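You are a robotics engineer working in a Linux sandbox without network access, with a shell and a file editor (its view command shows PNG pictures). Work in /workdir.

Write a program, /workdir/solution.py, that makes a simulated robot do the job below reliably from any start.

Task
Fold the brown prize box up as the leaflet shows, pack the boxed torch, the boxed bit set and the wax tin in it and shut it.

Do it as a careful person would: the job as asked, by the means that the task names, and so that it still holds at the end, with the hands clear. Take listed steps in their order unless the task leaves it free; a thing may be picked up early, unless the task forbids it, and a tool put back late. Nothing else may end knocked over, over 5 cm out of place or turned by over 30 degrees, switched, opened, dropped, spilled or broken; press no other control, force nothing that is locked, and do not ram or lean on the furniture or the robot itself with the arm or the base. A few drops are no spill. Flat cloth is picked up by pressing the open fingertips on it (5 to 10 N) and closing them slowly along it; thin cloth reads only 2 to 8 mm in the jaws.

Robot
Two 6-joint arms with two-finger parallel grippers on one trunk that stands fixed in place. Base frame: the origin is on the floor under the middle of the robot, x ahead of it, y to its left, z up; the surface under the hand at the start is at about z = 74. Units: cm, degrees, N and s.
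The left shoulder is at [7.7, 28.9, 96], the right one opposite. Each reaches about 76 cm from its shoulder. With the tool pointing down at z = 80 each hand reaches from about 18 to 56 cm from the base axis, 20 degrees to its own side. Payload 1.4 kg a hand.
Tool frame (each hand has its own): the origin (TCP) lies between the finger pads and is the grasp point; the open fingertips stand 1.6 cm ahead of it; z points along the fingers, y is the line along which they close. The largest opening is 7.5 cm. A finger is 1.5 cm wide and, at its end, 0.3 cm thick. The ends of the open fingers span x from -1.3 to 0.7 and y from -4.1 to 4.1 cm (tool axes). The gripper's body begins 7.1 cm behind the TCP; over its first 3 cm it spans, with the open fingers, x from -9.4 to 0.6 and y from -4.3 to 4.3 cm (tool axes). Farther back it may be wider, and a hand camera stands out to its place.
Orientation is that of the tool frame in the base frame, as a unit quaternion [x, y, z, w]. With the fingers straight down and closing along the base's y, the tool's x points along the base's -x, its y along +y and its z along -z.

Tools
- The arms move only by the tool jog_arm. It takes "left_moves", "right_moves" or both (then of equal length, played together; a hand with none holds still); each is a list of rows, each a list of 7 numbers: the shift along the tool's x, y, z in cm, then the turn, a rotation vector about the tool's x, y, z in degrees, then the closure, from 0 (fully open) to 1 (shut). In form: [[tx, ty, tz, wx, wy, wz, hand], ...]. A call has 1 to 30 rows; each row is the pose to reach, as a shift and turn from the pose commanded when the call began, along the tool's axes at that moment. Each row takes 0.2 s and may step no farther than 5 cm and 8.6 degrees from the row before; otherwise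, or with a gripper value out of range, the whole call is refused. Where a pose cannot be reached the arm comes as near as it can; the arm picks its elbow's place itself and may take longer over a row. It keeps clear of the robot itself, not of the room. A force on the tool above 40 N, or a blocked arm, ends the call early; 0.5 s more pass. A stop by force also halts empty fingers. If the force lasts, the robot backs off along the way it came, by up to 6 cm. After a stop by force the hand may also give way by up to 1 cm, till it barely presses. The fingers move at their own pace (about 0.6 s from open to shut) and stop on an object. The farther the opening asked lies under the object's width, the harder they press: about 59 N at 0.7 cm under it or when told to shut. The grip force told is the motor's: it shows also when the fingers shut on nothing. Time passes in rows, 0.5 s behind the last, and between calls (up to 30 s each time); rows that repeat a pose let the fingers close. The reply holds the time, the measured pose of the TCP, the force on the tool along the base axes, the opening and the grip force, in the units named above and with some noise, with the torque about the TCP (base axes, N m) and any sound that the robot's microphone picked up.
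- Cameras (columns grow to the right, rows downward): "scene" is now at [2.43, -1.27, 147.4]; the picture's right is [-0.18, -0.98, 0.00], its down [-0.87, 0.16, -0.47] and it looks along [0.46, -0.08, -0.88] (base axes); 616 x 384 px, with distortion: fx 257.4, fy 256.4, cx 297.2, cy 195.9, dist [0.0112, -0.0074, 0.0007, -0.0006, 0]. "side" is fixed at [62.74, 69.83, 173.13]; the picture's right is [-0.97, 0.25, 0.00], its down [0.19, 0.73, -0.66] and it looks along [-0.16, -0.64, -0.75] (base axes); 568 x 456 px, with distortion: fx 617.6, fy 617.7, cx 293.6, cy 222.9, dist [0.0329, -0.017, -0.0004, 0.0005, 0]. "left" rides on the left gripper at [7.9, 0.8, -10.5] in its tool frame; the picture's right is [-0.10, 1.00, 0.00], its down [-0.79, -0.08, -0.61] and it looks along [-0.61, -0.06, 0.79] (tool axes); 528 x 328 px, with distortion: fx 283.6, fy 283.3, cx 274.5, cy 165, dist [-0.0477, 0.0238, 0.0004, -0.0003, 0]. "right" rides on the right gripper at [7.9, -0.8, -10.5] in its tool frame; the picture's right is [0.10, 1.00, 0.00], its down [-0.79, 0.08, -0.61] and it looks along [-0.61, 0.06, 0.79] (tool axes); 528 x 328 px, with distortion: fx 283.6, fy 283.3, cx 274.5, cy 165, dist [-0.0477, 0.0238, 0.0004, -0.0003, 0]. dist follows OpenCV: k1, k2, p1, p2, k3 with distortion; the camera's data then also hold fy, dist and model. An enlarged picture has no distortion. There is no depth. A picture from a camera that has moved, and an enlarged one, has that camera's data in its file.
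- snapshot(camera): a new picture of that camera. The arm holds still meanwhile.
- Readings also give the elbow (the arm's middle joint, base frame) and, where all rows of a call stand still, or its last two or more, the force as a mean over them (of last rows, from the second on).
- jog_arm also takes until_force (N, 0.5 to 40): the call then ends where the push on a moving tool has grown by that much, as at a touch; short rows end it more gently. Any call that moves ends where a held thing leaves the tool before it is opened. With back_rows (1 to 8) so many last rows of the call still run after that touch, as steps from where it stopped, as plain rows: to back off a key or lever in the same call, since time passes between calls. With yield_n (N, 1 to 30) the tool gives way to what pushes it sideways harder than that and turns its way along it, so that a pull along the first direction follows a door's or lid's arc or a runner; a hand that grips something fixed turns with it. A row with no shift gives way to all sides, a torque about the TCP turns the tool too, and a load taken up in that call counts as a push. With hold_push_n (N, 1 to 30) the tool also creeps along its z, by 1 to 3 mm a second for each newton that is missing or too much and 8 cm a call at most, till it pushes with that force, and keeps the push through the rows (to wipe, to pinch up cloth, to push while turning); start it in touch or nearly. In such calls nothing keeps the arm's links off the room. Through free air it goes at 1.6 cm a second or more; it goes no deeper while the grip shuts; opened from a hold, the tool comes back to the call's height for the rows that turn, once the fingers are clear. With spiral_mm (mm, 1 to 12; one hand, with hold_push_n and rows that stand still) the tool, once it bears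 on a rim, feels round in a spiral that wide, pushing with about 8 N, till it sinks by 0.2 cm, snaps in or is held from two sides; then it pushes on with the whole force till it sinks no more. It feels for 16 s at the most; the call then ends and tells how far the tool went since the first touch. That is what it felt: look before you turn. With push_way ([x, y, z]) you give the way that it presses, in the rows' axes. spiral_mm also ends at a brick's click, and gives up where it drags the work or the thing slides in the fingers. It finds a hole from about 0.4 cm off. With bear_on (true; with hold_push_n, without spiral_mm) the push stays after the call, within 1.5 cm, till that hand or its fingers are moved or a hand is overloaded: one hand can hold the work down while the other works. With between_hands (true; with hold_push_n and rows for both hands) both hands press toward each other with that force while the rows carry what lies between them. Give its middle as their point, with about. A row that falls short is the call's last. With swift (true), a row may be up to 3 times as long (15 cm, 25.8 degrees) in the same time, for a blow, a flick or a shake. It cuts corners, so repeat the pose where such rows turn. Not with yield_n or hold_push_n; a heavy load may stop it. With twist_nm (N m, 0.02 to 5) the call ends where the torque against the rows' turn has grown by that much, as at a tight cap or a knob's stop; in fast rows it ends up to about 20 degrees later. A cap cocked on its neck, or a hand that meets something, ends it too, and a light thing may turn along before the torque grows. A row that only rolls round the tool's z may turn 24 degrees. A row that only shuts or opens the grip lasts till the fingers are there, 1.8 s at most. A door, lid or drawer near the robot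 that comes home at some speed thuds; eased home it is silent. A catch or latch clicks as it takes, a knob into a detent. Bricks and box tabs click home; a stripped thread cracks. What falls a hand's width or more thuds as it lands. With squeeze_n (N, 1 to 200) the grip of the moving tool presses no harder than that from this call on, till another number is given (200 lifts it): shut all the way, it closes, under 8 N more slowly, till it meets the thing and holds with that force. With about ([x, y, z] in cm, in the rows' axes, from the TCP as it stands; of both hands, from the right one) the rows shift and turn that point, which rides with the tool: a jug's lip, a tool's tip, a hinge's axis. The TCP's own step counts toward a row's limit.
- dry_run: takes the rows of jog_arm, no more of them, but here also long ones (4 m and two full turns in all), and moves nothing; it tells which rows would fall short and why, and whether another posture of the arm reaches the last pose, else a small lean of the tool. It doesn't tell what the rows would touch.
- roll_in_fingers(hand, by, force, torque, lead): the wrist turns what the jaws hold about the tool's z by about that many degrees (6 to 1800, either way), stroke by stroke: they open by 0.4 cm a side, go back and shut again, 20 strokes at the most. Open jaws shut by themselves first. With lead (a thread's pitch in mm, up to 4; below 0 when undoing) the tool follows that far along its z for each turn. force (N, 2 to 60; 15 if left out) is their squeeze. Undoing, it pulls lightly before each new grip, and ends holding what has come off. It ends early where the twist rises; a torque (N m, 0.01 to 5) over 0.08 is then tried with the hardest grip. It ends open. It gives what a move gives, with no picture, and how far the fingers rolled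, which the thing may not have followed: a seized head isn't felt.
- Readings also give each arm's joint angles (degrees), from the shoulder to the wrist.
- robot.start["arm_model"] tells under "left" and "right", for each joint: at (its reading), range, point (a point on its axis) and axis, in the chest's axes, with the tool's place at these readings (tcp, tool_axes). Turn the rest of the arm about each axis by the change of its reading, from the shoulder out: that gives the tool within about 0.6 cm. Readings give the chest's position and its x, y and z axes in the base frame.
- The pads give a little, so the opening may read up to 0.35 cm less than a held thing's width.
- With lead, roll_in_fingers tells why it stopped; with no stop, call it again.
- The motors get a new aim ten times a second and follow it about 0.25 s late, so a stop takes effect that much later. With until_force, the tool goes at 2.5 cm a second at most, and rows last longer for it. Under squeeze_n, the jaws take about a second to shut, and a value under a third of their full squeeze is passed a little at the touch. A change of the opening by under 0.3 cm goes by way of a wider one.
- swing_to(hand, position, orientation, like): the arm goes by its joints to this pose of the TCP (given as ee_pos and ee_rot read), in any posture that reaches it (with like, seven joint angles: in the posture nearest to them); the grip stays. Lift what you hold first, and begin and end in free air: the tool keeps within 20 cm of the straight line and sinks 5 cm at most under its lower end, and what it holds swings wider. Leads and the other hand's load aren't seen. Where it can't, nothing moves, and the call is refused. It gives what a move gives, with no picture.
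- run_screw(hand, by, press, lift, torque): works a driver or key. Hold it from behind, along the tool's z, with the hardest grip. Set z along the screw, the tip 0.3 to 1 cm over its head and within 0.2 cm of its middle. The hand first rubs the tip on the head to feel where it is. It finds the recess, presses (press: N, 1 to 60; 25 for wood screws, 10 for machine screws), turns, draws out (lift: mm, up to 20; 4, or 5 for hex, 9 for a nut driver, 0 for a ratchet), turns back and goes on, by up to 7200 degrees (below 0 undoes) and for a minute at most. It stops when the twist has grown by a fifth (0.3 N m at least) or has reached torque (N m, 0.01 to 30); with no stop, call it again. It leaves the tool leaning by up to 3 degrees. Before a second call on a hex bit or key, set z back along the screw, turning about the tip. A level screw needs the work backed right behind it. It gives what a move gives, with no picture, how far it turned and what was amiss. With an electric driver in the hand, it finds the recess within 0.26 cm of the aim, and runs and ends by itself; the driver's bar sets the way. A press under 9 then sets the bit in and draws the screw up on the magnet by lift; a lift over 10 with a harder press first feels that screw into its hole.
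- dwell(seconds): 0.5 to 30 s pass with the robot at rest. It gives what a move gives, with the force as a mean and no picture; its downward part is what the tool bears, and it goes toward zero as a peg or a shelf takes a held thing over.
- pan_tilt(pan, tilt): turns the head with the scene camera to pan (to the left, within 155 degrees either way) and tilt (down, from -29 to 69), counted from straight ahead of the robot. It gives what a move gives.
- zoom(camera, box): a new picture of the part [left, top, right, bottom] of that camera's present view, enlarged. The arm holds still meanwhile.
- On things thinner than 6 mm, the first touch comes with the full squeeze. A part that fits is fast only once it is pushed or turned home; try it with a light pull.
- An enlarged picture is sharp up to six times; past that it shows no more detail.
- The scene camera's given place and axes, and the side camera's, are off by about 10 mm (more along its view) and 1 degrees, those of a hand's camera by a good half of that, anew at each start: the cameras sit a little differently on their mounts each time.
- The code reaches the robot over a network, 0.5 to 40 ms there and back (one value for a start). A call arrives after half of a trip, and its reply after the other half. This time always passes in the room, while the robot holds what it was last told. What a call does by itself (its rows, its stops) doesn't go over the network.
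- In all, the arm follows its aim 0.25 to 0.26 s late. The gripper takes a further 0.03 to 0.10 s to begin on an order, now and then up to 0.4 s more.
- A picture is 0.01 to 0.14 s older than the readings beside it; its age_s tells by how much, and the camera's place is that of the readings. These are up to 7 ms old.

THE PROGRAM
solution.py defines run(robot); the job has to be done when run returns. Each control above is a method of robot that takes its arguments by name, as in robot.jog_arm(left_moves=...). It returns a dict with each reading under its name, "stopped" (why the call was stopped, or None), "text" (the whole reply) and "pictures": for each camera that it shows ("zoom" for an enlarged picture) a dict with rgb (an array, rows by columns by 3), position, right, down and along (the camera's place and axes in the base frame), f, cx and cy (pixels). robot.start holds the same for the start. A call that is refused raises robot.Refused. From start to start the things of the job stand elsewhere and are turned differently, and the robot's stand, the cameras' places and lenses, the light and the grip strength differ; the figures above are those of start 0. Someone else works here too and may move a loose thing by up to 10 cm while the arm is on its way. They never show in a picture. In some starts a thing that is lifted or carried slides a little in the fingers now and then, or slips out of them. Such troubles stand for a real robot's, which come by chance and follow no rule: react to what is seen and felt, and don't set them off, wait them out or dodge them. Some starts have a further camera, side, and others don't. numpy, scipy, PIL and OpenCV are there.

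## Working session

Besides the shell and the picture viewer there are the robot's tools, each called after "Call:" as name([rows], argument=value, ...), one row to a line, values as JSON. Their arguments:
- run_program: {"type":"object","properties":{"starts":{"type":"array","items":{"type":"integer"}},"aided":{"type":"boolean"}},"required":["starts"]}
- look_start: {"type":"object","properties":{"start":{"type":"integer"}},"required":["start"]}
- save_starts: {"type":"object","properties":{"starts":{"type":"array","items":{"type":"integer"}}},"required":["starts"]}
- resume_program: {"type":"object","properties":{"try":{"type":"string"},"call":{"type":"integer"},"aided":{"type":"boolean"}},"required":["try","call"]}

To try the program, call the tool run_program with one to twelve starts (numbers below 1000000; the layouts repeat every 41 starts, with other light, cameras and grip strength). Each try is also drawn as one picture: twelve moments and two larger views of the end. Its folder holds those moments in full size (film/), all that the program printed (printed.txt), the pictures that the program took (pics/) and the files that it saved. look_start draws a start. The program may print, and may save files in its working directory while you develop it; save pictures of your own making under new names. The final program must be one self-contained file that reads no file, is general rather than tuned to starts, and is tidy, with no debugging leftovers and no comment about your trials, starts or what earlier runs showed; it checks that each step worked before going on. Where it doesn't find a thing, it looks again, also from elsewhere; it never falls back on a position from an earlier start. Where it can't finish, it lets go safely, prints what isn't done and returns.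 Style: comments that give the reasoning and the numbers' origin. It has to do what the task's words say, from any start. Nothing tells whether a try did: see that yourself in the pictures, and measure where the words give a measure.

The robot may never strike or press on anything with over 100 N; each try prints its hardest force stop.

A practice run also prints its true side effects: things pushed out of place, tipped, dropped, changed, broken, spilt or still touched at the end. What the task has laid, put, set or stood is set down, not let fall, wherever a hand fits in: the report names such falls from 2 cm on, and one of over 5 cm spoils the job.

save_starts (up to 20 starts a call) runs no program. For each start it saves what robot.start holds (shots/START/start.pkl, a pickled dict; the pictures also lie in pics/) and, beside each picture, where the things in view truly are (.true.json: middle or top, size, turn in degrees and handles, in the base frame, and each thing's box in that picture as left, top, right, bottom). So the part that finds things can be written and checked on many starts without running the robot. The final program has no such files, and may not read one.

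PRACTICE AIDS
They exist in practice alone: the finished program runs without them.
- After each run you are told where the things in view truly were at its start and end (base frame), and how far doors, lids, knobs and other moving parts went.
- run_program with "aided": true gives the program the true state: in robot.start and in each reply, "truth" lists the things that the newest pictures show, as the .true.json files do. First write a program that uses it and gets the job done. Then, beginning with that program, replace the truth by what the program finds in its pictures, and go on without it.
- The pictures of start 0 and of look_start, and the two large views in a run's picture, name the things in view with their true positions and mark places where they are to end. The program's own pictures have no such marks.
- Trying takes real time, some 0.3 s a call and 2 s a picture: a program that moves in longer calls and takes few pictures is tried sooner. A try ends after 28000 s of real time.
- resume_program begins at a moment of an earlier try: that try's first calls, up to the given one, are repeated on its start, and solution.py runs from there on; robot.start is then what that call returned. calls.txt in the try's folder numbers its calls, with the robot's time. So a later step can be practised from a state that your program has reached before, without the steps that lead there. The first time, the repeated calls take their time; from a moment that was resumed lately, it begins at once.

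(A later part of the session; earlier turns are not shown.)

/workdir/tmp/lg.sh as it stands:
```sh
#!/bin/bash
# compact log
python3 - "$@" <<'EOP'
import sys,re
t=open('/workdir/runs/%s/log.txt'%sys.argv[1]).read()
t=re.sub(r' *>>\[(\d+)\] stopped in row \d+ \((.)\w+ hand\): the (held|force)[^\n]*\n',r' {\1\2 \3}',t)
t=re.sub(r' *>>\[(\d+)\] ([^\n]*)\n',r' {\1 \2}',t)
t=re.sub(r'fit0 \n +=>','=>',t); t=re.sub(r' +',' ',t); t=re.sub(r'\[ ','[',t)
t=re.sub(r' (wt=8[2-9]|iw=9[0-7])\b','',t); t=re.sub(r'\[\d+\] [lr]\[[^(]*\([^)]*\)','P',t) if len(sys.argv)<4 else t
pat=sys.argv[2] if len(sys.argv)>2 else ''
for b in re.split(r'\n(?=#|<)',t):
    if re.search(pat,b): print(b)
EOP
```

Call:
run_program(starts=[41,11,12,13,14,15,16,18], aided=true)

```text
start 41: the program ran to its end; ended at 1136 s after 582 calls; force stops 1, the hardest at 40 N; side effects: none; picture: runs/086_start41/film.png
truly, at the start (base frame, cm): brown prize box middle [49.1, -15.5, 74.1], turned 173.0 degrees; boxed torch middle [52.1, 10.9, 75.3], turned -61.0 degrees; brown prize box inside top [49.0, -15.7, 74.3], turned 173.0 degrees; boxed bit set middle [43.3, 13.5, 75.0], turned 120.0 degrees; wax tin middle [28.7, 2.6, 75.0], turned -83.0 degrees; brown prize box right side middle [38.4, -14.3, 74.1], turned to 0.0 degrees (shut 90.0, open 0.0); brown prize box right back ear middle [37.3, -23.9, 74.1], turned to 0.0 degrees (shut 90.0, open 0.0); thumb nut middle [35.2, 40.5, 74.6], turned -90.0 degrees; brown prize box right front ear middle [39.6, -4.5, 74.1], turned to -0.0 degrees (shut 90.0, open 0.0); thumb nut middle [35.2, 34.5, 74.6], turned -90.0 degrees; brown prize box back wall middle [47.9, -25.2, 74.1], turned to -0.0 degrees (shut 90.0, open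 0.0); steel ball middle [42.3, 39.0, 75.9], turned -90.0 degrees; brown prize box front wall middle [50.2, -5.9, 74.1], turned to -0.0 degrees (shut 90.0, open 0.0); brown prize box right lid wing middle [37.1, -33.5, 74.1], turned to 0.0 degrees (shut 90.0, open 0.0); steel ball middle [42.3, 35.0, 75.9], turned -90.0 degrees; brown prize box wall top middle [50.5, -3.5, 74.1], turned to 0.0 degrees (shut 90.0, open 0.0)
truly, at the end (base frame, cm): brown prize box middle [36.1, -6.3, 74.1], turned -166.0 degrees; boxed torch middle [31.7, -9.3, 75.6], turned -76.0 degrees; brown prize box inside top [36.1, -6.5, 74.3], turned -166.0 degrees; boxed bit set middle [39.6, -8.4, 75.3], turned -136.0 degrees; wax tin middle [37.1, -3.1, 75.3], turned 105.0 degrees; thumb nut middle [35.2, 34.5, 74.6], turned -90.0 degrees; thumb nut middle [35.2, 40.5, 74.6], turned -90.0 degrees; steel ball middle [42.3, 35.0, 75.9], turned -90.0 degrees; steel ball middle [42.3, 39.0, 75.9], turned -90.0 degrees; steel ball middle [42.3, 31.0, 75.9], turned -90.0 degrees; steel ball middle [42.3, 27.0, 75.9], turned -90.0 degrees; teal cell middle [46.5, 37.2, 75.7], turned -90.0 degrees; teal cell middle [46.5, 28.8, 75.7], turned -90.0 degrees; brown prize box right back ear middle [31.8, -15.0, 76.2], turned to 89.5 degrees (shut 90.0, open 0.0); control board middle [51.4, 33.0, 76.8], turned -90.0 degrees; brown prize box back wall middle [38.0, -13.8, 76.2], turned to 89.6 degrees (shut 90.0, open 0.0)
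truly, parts that move: brown prize box right side turns from 90 (shut) to 0 (open) degrees: 0 at the start, 0 to 139.7 on the way, 89.1 at the end; brown prize box right back ear turns from 90 (shut) to 0 (open) degrees: 0 at the start, -7.7 to 149.8 on the way, 89.5 at the end; brown prize box right front ear turns from 90 (shut) to 0 (open) degrees: -0 at the start, -7.4 to 144.2 on the way, 89.5 at the end; brown prize box back wall turns from 90 (shut) to 0 (open) degrees: -0 at the start, -0.6 to 90.7 on the way, 89.6 at the end; brown prize box front wall turns from 90 (shut) to 0 (open) degrees: -0 at the start, -0.1 to 93.6 on the way, 89.3 at the end; brown prize box right lid wing turns from 90 (shut) to 0 (open) degrees: 0 at the start, 0 to 125 on the way, 86.4 at the end; brown prize box wall top turns from 90 (shut) to 0 (open) degrees: 0 at the start, -0.4 to 88.4 on the way, 86.9 at the end; brown prize box lid flap turns from 90 (shut) to 0 (open) degrees: 0 at the start, 0 to 141.3 on the way, 87.1 at the end
 mo liNS beNS mo beNS liFS mo beFS beNFE mo beFFE beFFE crIW raFW roFW mo beNBE beFBE beFBE liNW beNW liFW mo beFW liLF beLF liL raBW paBT paBBS paWT shL DONE
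end call 582 t 1135.9 cpu 112

start 11: the program ran to its end; ended at 1095 s after 542 calls; force stops 0; side effects: none; picture: runs/086_start11/film.png
truly, at the start (base frame, cm): brown prize box middle [45.7, -12.9, 74.1], turned 180.0 degrees; boxed torch middle [34.8, 23.8, 75.3], turned 65.0 degrees; brown prize box inside top [45.7, -13.1, 74.3], turned 180.0 degrees; boxed bit set middle [52.1, 19.7, 75.0], turned -27.0 degrees; wax tin middle [37.3, 9.2, 75.0], turned 137.0 degrees; steel ball middle [42.3, 32.0, 75.9], turned -90.0 degrees; brown prize box right side middle [35.0, -12.9, 74.1], turned to 0.0 degrees (shut 90.0, open 0.0); steel ball middle [42.3, 36.0, 75.9], turned -90.0 degrees; teal cell middle [46.5, 33.8, 75.7], turned -90.0 degrees; brown prize box right back ear middle [35.0, -22.5, 74.1], turned to 0.0 degrees (shut 90.0, open 0.0); brown prize box right front ear middle [35.1, -3.0, 74.1], turned to -0.0 degrees (shut 90.0, open 0.0); thumb nut middle [35.2, 39.5, 74.6], turned -90.0 degrees; steel ball middle [42.3, 40.0, 75.9], turned -90.0 degrees; brown prize box inner wall middle [45.8, 1.5, 74.1], turned to 0.0 degrees (shut 90.0, open 0.0); brown prize box back wall middle [45.6, -22.7, 74.1], turned to -0.0 degrees (shut 90.0, open 0.0); control board middle [51.4, 38.0, 76.8], turned -90.0 degrees
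truly, at the end (base frame, cm): brown prize box middle [35.3, -6.4, 74.1], turned -168.0 degrees; boxed torch middle [34.0, -4.3, 75.6], turned 27.0 degrees; brown prize box inside top [35.4, -6.6, 74.3], turned -168.0 degrees; boxed bit set middle [38.5, -8.8, 75.3], turned 41.0 degrees; wax tin middle [31.9, -11.9, 75.3], turned -97.0 degrees; thumb nut middle [35.2, 39.5, 74.6], turned -90.0 degrees; thumb nut middle [35.2, 45.5, 74.6], turned -90.0 degrees; steel ball middle [42.3, 36.0, 75.9], turned -90.0 degrees; steel ball middle [42.3, 40.0, 75.9], turned -90.0 degrees; steel ball middle [42.3, 32.0, 75.9], turned -90.0 degrees; steel ball middle [42.3, 44.0, 75.9], turned -90.0 degrees; brown prize box right back ear middle [30.6, -14.8, 76.2], turned to 92.0 degrees (shut 90.0, open 0.0); teal cell middle [46.5, 33.8, 75.7], turned -90.0 degrees; teal cell middle [46.5, 42.2, 75.7], turned -90.0 degrees; brown prize box back wall middle [36.9, -13.9, 76.2], turned to 90.6 degrees (shut 90.0, open 0.0); control board middle [51.4, 38.0, 76.8], turned -90.0 degrees
truly, parts that move: brown prize box right side turns from 90 (shut) to 0 (open) degrees: 0 at the start, 0 to 137.6 on the way, 88.7 at the end; brown prize box right back ear turns from 90 (shut) to 0 (open) degrees: 0 at the start, -4.4 to 156.2 on the way, 92 at the end; brown prize box right front ear turns from 90 (shut) to 0 (open) degrees: -0 at the start, -4.3 to 143.4 on the way, 89.5 at the end; brown prize box inner wall turns from 90 (shut) to 0 (open) degrees: 0 at the start, -2.2 to 121.4 on the way, 94.5 at the end; brown prize box back wall turns from 90 (shut) to 0 (open) degrees: -0 at the start, -0.7 to 90.7 on the way, 90.6 at the end; brown prize box right lid wing turns from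 90 (shut) to 0 (open) degrees: 0 at the start, 0 to 125.5 on the way, 86 at the end; brown prize box lid turns from 90 (shut) to 0 (open) degrees: 0 at the start, -1.1 to 92 on the way, 92 at the end; brown prize box front wall turns from 90 (shut) to 0 (open) degrees: -0 at the start, -0.2 to 91 on the way, 89.3 at the end
 mo liNS beNS beNS liFS beFS beNFE beFFE beFFE crIW roFW mo beNBE beNBE beFBE beFBE liNW beNW liFW beFW liLF beLF liL raBW paBT paBBS!T paBBS paWT shL DONE
end call 542 t 1094.5 cpu 104

start 12: the program ran to its end; ended at 1200 s after 608 calls; force stops 1, the hardest at 40 N; side effects: none; picture: runs/086_start12/film.png
truly, at the start (base frame, cm): brown prize box middle [41.4, -19.1, 74.1], turned -160.0 degrees; boxed torch middle [48.9, 20.2, 75.3], turned 10.0 degrees; brown prize box inside top [41.4, -19.3, 74.3], turned -160.0 degrees; boxed bit set middle [48.3, 9.0, 75.0], turned -77.0 degrees; wax tin middle [38.5, 5.4, 75.0], turned -42.0 degrees; brown prize box right side middle [31.3, -22.8, 74.1], turned to 0.0 degrees (shut 90.0, open 0.0); thumb nut middle [35.2, 45.5, 74.6], turned -90.0 degrees; thumb nut middle [35.2, 39.5, 74.6], turned -90.0 degrees; brown prize box right front ear middle [28.0, -13.5, 74.1], turned to -0.0 degrees (shut 90.0, open 0.0); brown prize box front wall middle [38.1, -10.0, 74.1], turned to -0.0 degrees (shut 90.0, open 0.0); brown prize box right back ear middle [34.6, -31.9, 74.1], turned to 0.0 degrees (shut 90.0, open 0.0); steel ball middle [42.3, 44.0, 75.9], turned -90.0 degrees; steel ball middle [42.3, 40.0, 75.9], turned -90.0 degrees; brown prize box back wall middle [44.7, -28.3, 74.1], turned to -0.0 degrees (shut 90.0, open 0.0); brown prize box wall top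 middle [37.2, -7.7, 74.1], turned to 0.0 degrees (shut 90.0, open 0.0); steel ball middle [42.3, 36.0, 75.9], turned -90.0 degrees
truly, at the end (base frame, cm): brown prize box middle [34.6, -8.2, 74.1], turned -171.0 degrees; boxed torch middle [33.6, -5.9, 75.6], turned 23.0 degrees; brown prize box inside top [34.7, -8.4, 74.3], turned -171.0 degrees; boxed bit set middle [37.7, -10.8, 75.3], turned -156.0 degrees; wax tin middle [30.2, -13.3, 75.3], turned 65.0 degrees; thumb nut middle [35.2, 39.5, 74.6], turned -90.0 degrees; thumb nut middle [35.2, 45.5, 74.6], turned -90.0 degrees; steel ball middle [42.3, 36.0, 75.9], turned -90.0 degrees; steel ball middle [42.3, 32.0, 75.9], turned -90.0 degrees; steel ball middle [42.3, 40.0, 75.9], turned -90.0 degrees; steel ball middle [42.3, 44.0, 75.9], turned -90.0 degrees; brown prize box right back ear middle [29.5, -16.4, 76.2], turned to 90.3 degrees (shut 90.0, open 0.0); teal cell middle [46.5, 33.8, 75.7], turned -90.0 degrees; brown prize box back wall middle [35.8, -15.8, 76.2], turned to 90.6 degrees (shut 90.0, open 0.0); teal cell middle [46.5, 42.2, 75.7], turned -90.0 degrees; brown prize box right lid wing middle [26.5, -9.8, 76.4], turned to 87.3 degrees (shut 90.0, open 0.0)
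truly, parts that move: brown prize box right side turns from 90 (shut) to 0 (open) degrees: 0 at the start, 0 to 136.6 on the way, 89 at the end; brown prize box right front ear turns from 90 (shut) to 0 (open) degrees: -0 at the start, -2.8 to 145.8 on the way, 89.5 at the end; brown prize box front wall turns from 90 (shut) to 0 (open) degrees: -0 at the start, -0.2 to 94.2 on the way, 89.3 at the end; brown prize box right back ear turns from 90 (shut) to 0 (open) degrees: 0 at the start, -3 to 149.8 on the way, 90.3 at the end; brown prize box back wall turns from 90 (shut) to 0 (open) degrees: -0 at the start, -0.6 to 90.7 on the way, 90.6 at the end; brown prize box wall top turns from 90 (shut) to 0 (open) degrees: 0 at the start, -0.3 to 84.4 on the way, 83.4 at the end; brown prize box right lid wing turns from 90 (shut) to 0 (open) degrees: 0 at the start, 0 to 133.2 on the way, 87.3 at the end; brown prize box left front ear turns from 90 (shut) to 0 (open) degrees: -0 at the start, -14 to 149 on the way, 89.5 at the end
 mo liNS mo beNS mo beNS liFS mo beFS beNFE beFFE beFFE crIW!N mo crIW mo!N raFW mo roFW mo beNBE beFBE beFBE liNW beNW liFW beFW liLF beLF liL raBW paBT paBBS paWT shL DONE
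end call 608 t 1200.1 cpu 135

start 13: the program ran to its end; ended at 1053 s after 541 calls; force stops 2, the hardest at 40 N; side effects: none; picture: runs/086_start13/film.png
truly, at the start (base frame, cm): brown prize box middle [47.3, -10.1, 74.1], turned 171.0 degrees; boxed torch middle [54.9, 20.5, 75.3], turned -165.0 degrees; brown prize box inside top [47.3, -10.3, 74.3], turned 171.0 degrees; boxed bit set middle [43.3, 22.5, 75.0], turned -42.0 degrees; wax tin middle [42.3, 13.8, 75.0], turned -8.0 degrees; brown prize box right back ear middle [35.2, -17.9, 74.1], turned to 0.0 degrees (shut 90.0, open 0.0); brown prize box right side middle [36.8, -8.4, 74.1], turned to 0.0 degrees (shut 90.0, open 0.0); brown prize box right lid wing middle [34.6, -27.5, 74.1], turned to 0.0 degrees (shut 90.0, open 0.0); brown prize box right front ear middle [38.4, 1.4, 74.1], turned to -0.0 degrees (shut 90.0, open 0.0); thumb nut middle [40.2, 45.5, 74.6], turned -90.0 degrees; brown prize box back wall middle [45.7, -19.7, 74.1], turned to -0.0 degrees (shut 90.0, open 0.0); thumb nut middle [40.2, 39.5, 74.6], turned -90.0 degrees; brown prize box lid middle [44.2, -28.8, 74.1], turned to 0.0 degrees (shut 90.0, open 0.0); brown prize box front wall middle [48.9, -0.5, 74.1], turned to -0.0 degrees (shut 90.0, open 0.0); steel ball middle [47.3, 44.0, 75.9], turned -90.0 degrees; brown prize box wall top middle [49.3, 1.8, 74.1], turned to 0.0 degrees (shut 90.0, open 0.0)
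truly, at the end (base frame, cm): brown prize box middle [39.0, -5.7, 74.1], turned -169.0 degrees; boxed torch middle [34.1, -7.0, 75.6], turned 100.0 degrees; brown prize box inside top [39.0, -5.8, 74.3], turned -169.0 degrees; boxed bit set middle [41.2, -3.4, 75.3], turned 9.0 degrees; wax tin middle [40.8, -8.9, 75.3], turned 1.0 degrees; thumb nut middle [40.2, 39.5, 74.6], turned -90.0 degrees; thumb nut middle [40.2, 45.5, 74.6], turned -90.0 degrees; steel ball middle [47.3, 36.0, 75.9], turned -90.0 degrees; steel ball middle [47.3, 40.0, 75.9], turned -90.0 degrees; steel ball middle [47.3, 32.0, 75.9], turned -90.0 degrees; steel ball middle [47.3, 44.0, 75.9], turned -90.0 degrees; brown prize box right back ear middle [34.1, -14.0, 76.2], turned to 91.5 degrees (shut 90.0, open 0.0); teal cell middle [51.5, 33.8, 75.7], turned -90.0 degrees; teal cell middle [51.5, 42.2, 75.7], turned -90.0 degrees; brown prize box back wall middle [40.4, -13.2, 76.2], turned to 89.5 degrees (shut 90.0, open 0.0); brown prize box right lid wing middle [30.9, -7.5, 76.4], turned to 87.3 degrees (shut 90.0, open 0.0)
truly, parts that move: brown prize box right back ear turns from 90 (shut) to 0 (open) degrees: 0 at the start, -3.3 to 150.4 on the way, 91.5 at the end; brown prize box right side turns from 90 (shut) to 0 (open) degrees: 0 at the start, 0 to 136.9 on the way, 89 at the end; brown prize box right lid wing turns from 90 (shut) to 0 (open) degrees: 0 at the start, 0 to 117.2 on the way, 87.3 at the end; brown prize box right front ear turns from 90 (shut) to 0 (open) degrees: -0 at the start, -3.2 to 144.3 on the way, 89.5 at the end; brown prize box back wall turns from 90 (shut) to 0 (open) degrees: -0 at the start, -0.3 to 90.7 on the way, 89.5 at the end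; brown prize box lid turns from 90 (shut) to 0 (open) degrees: 0 at the start, -1.5 to 93.2 on the way, 93.2 at the end; brown prize box front wall turns from 90 (shut) to 0 (open) degrees: -0 at the start, -0 to 91 on the way, 89.3 at the end; brown prize box wall top turns from 90 (shut) to 0 (open) degrees: 0 at the start, -0.3 to 88.4 on the way, 85.8 at the end
 mo liNS beNS mo beNS liFS beFS beNFE beFFE beFFE crIW roFW mo beNBE beFBE beFBE liNW beNW liFW beFW liLF beLF liL raBW paBT paBBS!M paBBS paWT shL DONE
end call 541 t 1053.4 cpu 102

start 14: the program ran to its end; ended at 1015 s after 519 calls; force stops 1, the hardest at 40 N; side effects: none; picture: runs/086_start14/film.png
truly, at the start (base frame, cm): brown prize box middle [37.2, -7.3, 74.1], turned 177.0 degrees; boxed torch middle [50.1, 17.0, 75.3], turned 160.0 degrees; brown prize box inside top [37.2, -7.4, 74.3], turned 177.0 degrees; boxed bit set middle [48.9, 26.0, 75.0], turned 94.0 degrees; wax tin middle [28.5, 23.2, 75.0], turned 115.0 degrees; brown prize box right side middle [26.5, -6.7, 74.1], turned to 0.0 degrees (shut 90.0, open 0.0); brown prize box right front ear middle [27.0, 3.1, 74.1], turned to -0.0 degrees (shut 90.0, open 0.0); brown prize box front wall middle [37.7, 2.4, 74.1], turned to -0.0 degrees (shut 90.0, open 0.0); brown prize box wall top middle [37.8, 4.8, 74.1], turned to 0.0 degrees (shut 90.0, open 0.0); brown prize box right back ear middle [26.0, -16.4, 74.1], turned to 0.0 degrees (shut 90.0, open 0.0); brown prize box inner wall middle [37.9, 7.2, 74.1], turned to 0.0 degrees (shut 90.0, open 0.0); brown prize box back wall middle [36.7, -17.0, 74.1], turned to -0.0 degrees (shut 90.0, open 0.0); steel ball middle [37.3, 37.0, 75.9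], turned -90.0 degrees; brown prize box left side middle [47.9, -7.8, 74.1], turned to 0.0 degrees (shut 90.0, open 0.0); brown prize box left front ear middle [48.4, 2.0, 74.1], turned to -0.0 degrees (shut 90.0, open 0.0); steel ball middle [37.3, 41.0, 75.9], turned -90.0 degrees
truly, at the end (base frame, cm): brown prize box middle [32.7, -7.0, 74.1], turned -168.0 degrees; boxed torch middle [27.8, -7.9, 75.6], turned 102.0 degrees; brown prize box inside top [32.7, -7.2, 74.3], turned -168.0 degrees; boxed bit set middle [35.7, -9.4, 75.3], turned 28.0 degrees; wax tin middle [33.1, -3.6, 75.3], turned 161.0 degrees; steel ball middle [37.3, 37.0, 75.9], turned -90.0 degrees; thumb nut middle [30.2, 44.5, 74.6], turned -90.0 degrees; steel ball middle [37.3, 41.0, 75.9], turned -90.0 degrees; steel ball middle [37.3, 45.0, 75.9], turned -90.0 degrees; teal cell middle [41.5, 38.8, 75.7], turned -90.0 degrees; thumb nut middle [30.2, 50.5, 74.6], turned -90.0 degrees; steel ball middle [37.3, 49.0, 75.9], turned -90.0 degrees; teal cell middle [41.5, 47.2, 75.7], turned -90.0 degrees; brown prize box right back ear middle [28.0, -15.5, 76.2], turned to 90.0 degrees (shut 90.0, open 0.0); control board middle [46.4, 43.0, 76.8], turned -90.0 degrees; parts rest middle [45.5, 43.0, 74.8], turned -90.0 degrees
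truly, parts that move: brown prize box right side turns from 90 (shut) to 0 (open) degrees: 0 at the start, 0 to 136.1 on the way, 89 at the end; brown prize box right front ear turns from 90 (shut) to 0 (open) degrees: -0 at the start, -2.2 to 144.8 on the way, 89.5 at the end; brown prize box front wall turns from 90 (shut) to 0 (open) degrees: -0 at the start, -0 to 92.1 on the way, 89.3 at the end; brown prize box wall top turns from 90 (shut) to 0 (open) degrees: 0 at the start, -0.3 to 89.9 on the way, 86.6 at the end; brown prize box right back ear turns from 90 (shut) to 0 (open) degrees: 0 at the start, -2.4 to 155.4 on the way, 90 at the end; brown prize box inner wall turns from 90 (shut) to 0 (open) degrees: 0 at the start, -0.9 to 122.1 on the way, 92.3 at the end; brown prize box back wall turns from 90 (shut) to 0 (open) degrees: -0 at the start, -0.4 to 90.7 on the way, 90.6 at the end; brown prize box left side turns from 90 (shut) to 0 (open) degrees: 0 at the start, 0 to 144.5 on the way, 88.9 at the end
 liNS beNS liFS beFS beNFE beFFE beFFE crIW roFW mo beNBE beNBE beFBE beFBE liNW beNW liFW beFW liLF beLF liL raBW paBT paBBS paWT shL DONE
end call 519 t 1014.5 cpu 96

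start 15: the program ran to its end; ended at 1022 s after 511 calls; force stops 0; side effects: none; picture: runs/086_start15/film.png
truly, at the start (base frame, cm): brown prize box middle [36.0, -8.9, 74.1], turned -176.0 degrees; boxed torch middle [51.0, 28.3, 75.3], turned -35.0 degrees; brown prize box inside top [36.0, -9.0, 74.3], turned -176.0 degrees; boxed bit set middle [40.3, 25.7, 75.0], turned -70.0 degrees; wax tin middle [31.8, 18.0, 75.0], turned -8.0 degrees; brown prize box right front ear middle [24.6, 0.2, 74.1], turned to -0.0 degrees (shut 90.0, open 0.0); brown prize box front wall middle [35.2, 0.8, 74.1], turned to -0.0 degrees (shut 90.0, open 0.0); brown prize box wall top middle [35.0, 3.2, 74.1], turned to 0.0 degrees (shut 90.0, open 0.0); brown prize box right side middle [25.3, -9.7, 74.1], turned to 0.0 degrees (shut 90.0, open 0.0); brown prize box inner wall middle [34.9, 5.6, 74.1], turned to 0.0 degrees (shut 90.0, open 0.0); steel ball middle [37.3, 37.0, 75.9], turned -90.0 degrees; steel ball middle [37.3, 41.0, 75.9], turned -90.0 degrees; teal cell middle [41.5, 38.8, 75.7], turned -90.0 degrees; thumb nut middle [30.2, 44.5, 74.6], turned -90.0 degrees; brown prize box right back ear middle [26.0, -19.3, 74.1], turned to 0.0 degrees (shut 90.0, open 0.0); brown prize box left front ear middle [45.9, 1.8, 74.1], turned to -0.0 degrees (shut 90.0, open 0.0)
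truly, at the end (base frame, cm): brown prize box middle [35.2, -1.6, 74.1], turned -165.0 degrees; boxed torch middle [34.8, -5.5, 75.6], turned -149.0 degrees; brown prize box inside top [35.3, -1.8, 74.3], turned -165.0 degrees; boxed bit set middle [31.6, 0.0, 75.3], turned -150.0 degrees; wax tin middle [39.2, 1.8, 75.3], turned -41.0 degrees; steel ball middle [37.3, 37.0, 75.9], turned -90.0 degrees; thumb nut middle [30.2, 44.5, 74.6], turned -90.0 degrees; steel ball middle [37.3, 41.0, 75.9], turned -90.0 degrees; steel ball middle [37.3, 45.0, 75.9], turned -90.0 degrees; teal cell middle [41.5, 38.8, 75.7], turned -90.0 degrees; thumb nut middle [30.2, 50.5, 74.6], turned -90.0 degrees; steel ball middle [37.3, 49.0, 75.9], turned -90.0 degrees; teal cell middle [41.5, 47.2, 75.7], turned -90.0 degrees; control board middle [46.4, 43.0, 76.8], turned -90.0 degrees; parts rest middle [45.5, 43.0, 74.8], turned -90.0 degrees; brown prize box right back ear middle [31.0, -10.2, 76.2], turned to 93.0 degrees (shut 90.0, open 0.0)
truly, parts that move: brown prize box right front ear turns from 90 (shut) to 0 (open) degrees: -0 at the start, -1.6 to 144.2 on the way, 89.5 at the end; brown prize box front wall turns from 90 (shut) to 0 (open) degrees: -0 at the start, -0 to 91.6 on the way, 89.3 at the end; brown prize box wall top turns from 90 (shut) to 0 (open) degrees: 0 at the start, -0.3 to 85.9 on the way, 83.4 at the end; brown prize box right side turns from 90 (shut) to 0 (open) degrees: 0 at the start, 0 to 135.6 on the way, 88.7 at the end; brown prize box inner wall turns from 90 (shut) to 0 (open) degrees: 0 at the start, -0.7 to 123 on the way, 95.6 at the end; brown prize box right back ear turns from 90 (shut) to 0 (open) degrees: 0 at the start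, -1.7 to 153 on the way, 93 at the end; brown prize box left front ear turns from 90 (shut) to 0 (open) degrees: -0 at the start, -4.1 to 144.5 on the way, 89.5 at the end; brown prize box right lid wing turns from 90 (shut) to 0 (open) degrees: 0 at the start, 0 to 124.7 on the way, 86 at the end
 mo liNS beNS liFS beFS beNFE beFFE crIW roFW mo beNBE beNBE beFBE beFBE liNW beNW liFW beFW liLF beLF liL raBW paBT paBBS paWT shL DONE
end call 511 t 1021.6 cpu 97

start 16: the program ran to its end; ended at 1072 s after 539 calls; force stops 1, the hardest at 40 N; side effects: none; picture: runs/086_start16/film.png
truly, at the start (base frame, cm): brown prize box middle [40.1, -11.9, 74.1], turned -177.0 degrees; boxed torch middle [54.6, 19.0, 75.3], turned -179.0 degrees; brown prize box inside top [40.1, -12.1, 74.3], turned -177.0 degrees; boxed bit set middle [30.2, 15.0, 75.0], turned -155.0 degrees; wax tin middle [40.4, 21.6, 75.0], turned 174.0 degrees; brown prize box right side middle [29.4, -12.4, 74.1], turned to 0.0 degrees (shut 90.0, open 0.0); brown prize box right front ear middle [29.0, -2.5, 74.1], turned to -0.0 degrees (shut 90.0, open 0.0); brown prize box right back ear middle [29.8, -22.0, 74.1], turned to 0.0 degrees (shut 90.0, open 0.0); brown prize box front wall middle [39.7, -2.2, 74.1], turned to -0.0 degrees (shut 90.0, open 0.0); steel ball middle [37.3, 32.0, 75.9], turned -90.0 degrees; brown prize box wall top middle [39.5, 0.2, 74.1], turned to 0.0 degrees (shut 90.0, open 0.0); brown prize box inner wall middle [39.4, 2.5, 74.1], turned to 0.0 degrees (shut 90.0, open 0.0); steel ball middle [37.3, 36.0, 75.9], turned -90.0 degrees; brown prize box back wall middle [40.5, -21.6, 74.1], turned to -0.0 degrees (shut 90.0, open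 0.0); teal cell middle [41.5, 33.8, 75.7], turned -90.0 degrees; thumb nut middle [30.2, 39.5, 74.6], turned -90.0 degrees
truly, at the end (base frame, cm): brown prize box middle [33.8, -5.5, 74.1], turned -172.0 degrees; boxed torch middle [32.2, -8.6, 75.6], turned 173.0 degrees; brown prize box inside top [33.9, -5.6, 74.3], turned -172.0 degrees; boxed bit set middle [36.4, -2.7, 75.3], turned -157.0 degrees; wax tin middle [29.2, -2.9, 75.3], turned -20.0 degrees; thumb nut middle [30.2, 39.5, 74.6], turned -90.0 degrees; steel ball middle [37.3, 36.0, 75.9], turned -90.0 degrees; steel ball middle [37.3, 32.0, 75.9], turned -90.0 degrees; steel ball middle [37.3, 40.0, 75.9], turned -90.0 degrees; thumb nut middle [30.2, 45.5, 74.6], turned -90.0 degrees; steel ball middle [37.3, 44.0, 75.9], turned -90.0 degrees; teal cell middle [41.5, 33.8, 75.7], turned -90.0 degrees; teal cell middle [41.5, 42.2, 75.7], turned -90.0 degrees; control board middle [46.4, 38.0, 76.8], turned -90.0 degrees; parts rest middle [45.5, 38.0, 74.8], turned -90.0 degrees; brown prize box right back ear middle [28.5, -13.5, 76.2], turned to 92.1 degrees (shut 90.0, open 0.0)
truly, parts that move: brown prize box right side turns from 90 (shut) to 0 (open) degrees: 0 at the start, 0 to 135.3 on the way, 88.8 at the end; brown prize box right front ear turns from 90 (shut) to 0 (open) degrees: -0 at the start, -1.3 to 142.6 on the way, 89.5 at the end; brown prize box right back ear turns from 90 (shut) to 0 (open) degrees: 0 at the start, -1.3 to 157.5 on the way, 92.1 at the end; brown prize box front wall turns from 90 (shut) to 0 (open) degrees: -0 at the start, -0.1 to 92.4 on the way, 89.3 at the end; brown prize box wall top turns from 90 (shut) to 0 (open) degrees: 0 at the start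, -0.3 to 83.7 on the way, 82.6 at the end; brown prize box inner wall turns from 90 (shut) to 0 (open) degrees: 0 at the start, -1.1 to 122.4 on the way, 96.3 at the end; brown prize box back wall turns from 90 (shut) to 0 (open) degrees: -0 at the start, -0.2 to 90.7 on the way, 90 at the end; brown prize box right lid wing turns from 90 (shut) to 0 (open) degrees: 0 at the start, 0 to 134.1 on the way, 86.2 at the end
 mo liNS beNS liFS beFS beNFE beFFE beFFE crIW!T crIW roFW mo beNBE beNBE beFBE beFBE liNW beNW liFW beFW liLF beLF liL raBW paBT paBBS paWT shL DONE
end call 539 t 1071.9 cpu 113

start 18: the program ran to its end; ended at 1076 s after 543 calls; force stops 1, the hardest at 40 N; side effects: none; picture: runs/086_start18/film.png
truly, at the start (base frame, cm): brown prize box middle [41.5, -15.0, 74.1], turned 180.0 degrees; boxed torch middle [44.2, 17.5, 75.3], turned -172.0 degrees; brown prize box inside top [41.5, -15.2, 74.3], turned 180.0 degrees; boxed bit set middle [50.6, 8.4, 75.0], turned -101.0 degrees; wax tin middle [58.8, 17.4, 75.0], turned 27.0 degrees; brown prize box right side middle [30.8, -15.0, 74.1], turned to 0.0 degrees (shut 90.0, open 0.0); brown prize box right front ear middle [30.9, -5.1, 74.1], turned to -0.0 degrees (shut 90.0, open 0.0); brown prize box front wall middle [41.6, -5.3, 74.1], turned to -0.0 degrees (shut 90.0, open 0.0); brown prize box right back ear middle [30.8, -24.7, 74.1], turned to 0.0 degrees (shut 90.0, open 0.0); brown prize box wall top middle [41.6, -2.9, 74.1], turned to 0.0 degrees (shut 90.0, open 0.0); brown prize box inner wall middle [41.6, -0.6, 74.1], turned to 0.0 degrees (shut 90.0, open 0.0); brown prize box back wall middle [41.5, -24.8, 74.1], turned to -0.0 degrees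 (shut 90.0, open 0.0); brown prize box left side middle [52.2, -15.1, 74.1], turned to 0.0 degrees (shut 90.0, open 0.0); steel ball middle [42.3, 27.0, 75.9], turned -90.0 degrees; brown prize box left front ear middle [52.3, -5.2, 74.1], turned to -0.0 degrees (shut 90.0, open 0.0); brown prize box right lid wing middle [31.7, -34.2, 74.1], turned to 0.0 degrees (shut 90.0, open 0.0)
truly, at the end (base frame, cm): brown prize box middle [36.0, -7.2, 74.1], turned -173.0 degrees; boxed torch middle [34.9, -5.0, 75.6], turned -160.0 degrees; brown prize box inside top [36.0, -7.3, 74.3], turned -173.0 degrees; boxed bit set middle [39.1, -9.4, 75.3], turned 21.0 degrees; wax tin middle [32.7, -11.9, 75.3], turned -64.0 degrees; thumb nut middle [35.2, 34.5, 74.6], turned -90.0 degrees; thumb nut middle [35.2, 40.5, 74.6], turned -90.0 degrees; steel ball middle [42.3, 35.0, 75.9], turned -90.0 degrees; steel ball middle [42.3, 39.0, 75.9], turned -90.0 degrees; steel ball middle [42.3, 31.0, 75.9], turned -90.0 degrees; steel ball middle [42.3, 27.0, 75.9], turned -90.0 degrees; brown prize box right back ear middle [30.5, -15.1, 76.2], turned to 91.1 degrees (shut 90.0, open 0.0); teal cell middle [46.5, 37.2, 75.7], turned -90.0 degrees; teal cell middle [46.5, 28.8, 75.7], turned -90.0 degrees; brown prize box back wall middle [36.9, -14.8, 76.2], turned to 90.6 degrees (shut 90.0, open 0.0); control board middle [51.4, 33.0, 76.8], turned -90.0 degrees
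truly, parts that move: brown prize box right side turns from 90 (shut) to 0 (open) degrees: 0 at the start, 0 to 139.8 on the way, 88.9 at the end; brown prize box right front ear turns from 90 (shut) to 0 (open) degrees: -0 at the start, -7.5 to 144.3 on the way, 89.5 at the end; brown prize box front wall turns from 90 (shut) to 0 (open) degrees: -0 at the start, -0.2 to 91 on the way, 89.3 at the end; brown prize box right back ear turns from 90 (shut) to 0 (open) degrees: 0 at the start, -7.8 to 147.7 on the way, 91.1 at the end; brown prize box wall top turns from 90 (shut) to 0 (open) degrees: 0 at the start, -0.3 to 89 on the way, 86.6 at the end; brown prize box inner wall turns from 90 (shut) to 0 (open) degrees: 0 at the start, -0.9 to 123.7 on the way, 92.4 at the end; brown prize box back wall turns from 90 (shut) to 0 (open) degrees: -0 at the start, -0.6 to 90.7 on the way, 90.6 at the end; brown prize box left side turns from 90 (shut) to 0 (open) degrees: 0 at the start, 0 to 141.5 on the way, 88.9 at the end
 liNS beNS beNS liFS beFS beFS beNFE beFFE beFFE crIW roFW mo beNBE beFBE beFBE liNW beNW liFW beFW liLF beLF liL raBW paBT!M paBT paBBS paWT shL DONE
end call 543 t 1075.8 cpu 102
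```

```bash
cd /workdir && cp -r src tmp/bk7 && bash tmp/lg.sh 086_start11 "pack|raise the back|raise back" full; bash tmp/lg.sh 086_start16 "crease" full; bash tmp/lg.sh 086_start18 "pack" full; bash tmp/lg.sh 086_start13 "pack" full
```

```text
#421 raise back wall <0.50 r[0 -28]z[0 -2] l[4 3]z[4 4]> :17,-1e0.1,0.0 :17,-1e0.1,-0.0 :17,5e0.2,-0.0 :17,10e-0.0,0.0 :60,8e-0.3,-0.2 :79,8e-0.0,-0.1 :91,17e-0.4,0.0 [434] r[-0.2 -6.6 7.8]e[-0.2 -0.3 0. ]o0.0 (36.0,-7.5,14.2) bw=91 l=17 lf=81 nbe=91 fbe=90 fW=77
=> [439 924s] (35.1,-7.1,12.4) bw=44 l=6 T (35.4,-7.1,14.2) bw=52 l=5 lf=81 fW=77 [5.8 30.4] [21.8 22.8] [5.1 15.8]
#439 pack boxed torch <1.00 l[6 31]z[0 0]> grip 3.16 [-0.1 0.1] [447] l[-0.6 2.4 6.4]e[-0.3 0.1 -0.3]o3.2 (35.7,-7.4,12.7) l=5 lf=81 fW=77
=> [452 948s] (35.1,-7.1,12.4) T (35.1,-7.0,12.7) l=5 lf=81 fW=77 [-0.6 2.4] [21.8 22.8] [5.1 15.8]
#452 pack boxed bit set <1.00 l[22 23]z[0 0]> grip 4.16 [-0. -0.1] {459l held}TROUBLE Trouble a move was stopped (stopped in row 20 (left hand): the held thing left the tool; the commanded pose is now the measured 
[462] l[8.3 13. 6.4]e[0.1 0.1 0. ]o0.0 (35.7,-7.4,12.7) l=5 lf=81 fW=77
=> [467 972s] (35.1,-7.1,12.5) T (35.1,-7.0,12.8) l=5 lf=81 fW=77 [-0.7 2.4] [10.7 17.6] [5.1 15.8]
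#467 pack boxed bit set <0.66 l[11 18]z[2 0]> grip 4.4 [-0.1 -0.1] [475] l[2.4 -3.1 6.4]e[-0.1 0.1 -0.3]o4.4 (35.7,-7.4,12.7) l=5 lf=81 fW=77
=> [480 996s] (35.1,-7.1,12.5) T (35.1,-7.0,12.6) l=5 lf=81 fW=77 [-0.6 2.3] [2.9 -2.9] [5.1 15.8]
#480 pack wax tin <0.78 r[5 16]z[0 0]> grip 4.58 [0.1 0. ] [488] r[-4.3 -4.8 6.7]e[0. -0.1 0. ]o4.6 (35.7,-7.4,12.7) l=5 lf=81 fW=77
=> [493 1024s] (35.1,-7.1,12.3) fW=80 T (35.1,-7.0,12.7) l=5 lf=81 fW=77 [-0.6 2.3] [3.1 -2.8] [-4.1 -4.7]
#181 crease inner wall <0.29 l[-2 13]z[0 1] r[4 -6]z[1 -6]> (-22, -30, -4):0e0.1,0.0 |:5,2,2e0.2,-0.2 {189 stopped in row 12 (left hand): the arm was blocked (hand on something outside); the commanded pose is now the measured one}TROUBLE Trouble a move was stopped (stopped in row 12 (left hand): the arm was blocked (hand on something outside); the commanded pose i
[192] l[-2.5 13.1 1.6]e[0.2 0.1 0. ]o7.5 r[4.1 -6.1 0.7]e[-0.1 -0.2 0. ]o0.0 (37.6,-9.7,-1.0) nfe=82 fs=71
=> [199 414s] (36.6,-9.9,-0.3) T (36.6,-9.9,-0.2) nfe=82 fs=71 
#199 crease inner wall <0.23 l[2 15]z[0 1] r[-4 -6]z[-2 -5]> (-22, -15, -7):0e0.0,0.2 |:5,2,2e0.2,-0.2 |:8,6,5e0.4,0.4 |:11,9,8e0.5,0.5 |:22,13,12e0.3,-0.1 :59,12,10e-0.7,0.2 :91,1,-1e0.5,0.3 :26,10,83e0.1,-0.2 => [219 469s] (37.1,-9.7,-1.6) fw=44 wt=2 iw=48 T (37.1,-9.8,-1.7) nfe=82 fs=71 
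#445 pack boxed torch <0.96 l[11 24]z[0 0]> TROUBLE Moved the boxed torch has been moved
[450] l[10.6 24.7 6.2]e[-0.3 0.3 -0.2]o5.4 (36.4,-8.5,8.3) bw=53 l=4 lf=81 nW=71
=> [455 933s] (36.2,-7.3,7.9) T (36.4,-7.5,9.8) bw=53 l=4 lf=81 nW=71 [3.7 28.9] [16.4 14.6] [25.4 22.3]
#455 pack boxed torch <0.87 l[3 29]z[0 0]> grip 3.16 [-0. -0.1] [462] l[-1.2 1.9 6.5]e[-0.2 -0.2 -0.2]o3.2 (36.3,-8.2,7.6) bw=44 l=4 lf=81 nW=71
=> [467 952s] (36.2,-7.3,8.0) T (36.2,-7.3,8.1) bw=44 l=4 lf=81 nW=71 [-0.6 2.3] [16.5 14.5] [25.4 22.1]
#467 pack boxed bit set <1.00 l[16 14]z[0 0]> grip 4.15 [-0. 0.1] [476] l[3.7 -2.2 6.3]e[-0.2 0.1 -0.4]o4.2 (36.3,-8.2,7.6) bw=44 l=4 lf=81 nW=71
=> [481 981s] (36.2,-7.3,8.0) T (36.2,-7.3,8.1) bw=44 l=4 lf=81 nW=71 [-0.6 2.3] [3. -2.5] [25.5 22.4]
#481 pack wax tin <0.85 l[25 22]z[-2 2]> grip 4.59 [0.2 -0.1] [489] l[-3.4 -3.9 6.7]e[-0. 0.3 -0.1]o4.6 (36.3,-8.2,7.6) bw=44 l=4 lf=81 nW=71
=> [494 1004s] (36.2,-7.3,8.0) T (36.2,-7.3,8.2) bw=44 l=4 lf=81 nW=71 [-0.7 2.3] [3.2 -2.5] [-3.5 -4.3]
#444 pack boxed torch <0.85 l[21 23]z[-3 0]> grip 3.16 [-0.2 -0. ] [452] l[-5. 0. 6.5]e[-0.1 0.2 -0.3]o3.2 (39.6,-7.0,12.8) l=4
=> [457 930s] (39.2,-6.9,12.6) T (39.3,-6.9,12.9) l=4 [-4.9 -0.6] [10. 27.7] [7.2 19.6]
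#457 pack boxed bit set <1.00 l[10 28]z[0 0]> TROUBLE Moved the boxed bit set has been moved
[462] l[9.8 28.1 6.3]e[-0. 0. -0.1]o6.3 (39.6,-7.0,12.8) l=4
=> [467 941s] (39.3,-6.9,12.6) T (39.3,-6.9,12.9) l=4 [-5. -0.5] [7.7 34.2] [7.2 19.6]
#467 pack boxed bit set <1.00 l[7 35]z[0 0]> grip 4.19 [0.1 0. ] [474] l[2.3 1.6 6.5]e[-0.1 -0. -0.2]o4.2 (39.6,-7.0,12.8) l=4
=> [479 962s] (39.2,-6.9,12.6) T (39.3,-6.9,12.8) l=4 [-5. -0.5] [2.7 1.7] [7.2 19.6]
#479 pack wax tin <0.85 l[7 20]z[1 3]> grip 4.56 [-0. -0.2] [487] l[1.4 -3.4 6.9]e[0. 0.1 0. ]o4.6 (39.6,-7.0,12.8) l=4
=> [492 983s] (39.3,-6.9,12.5) T (39.3,-6.9,12.8) l=4 [-5. -0.5] [2.7 1.7] [1.7 -3.6]
```

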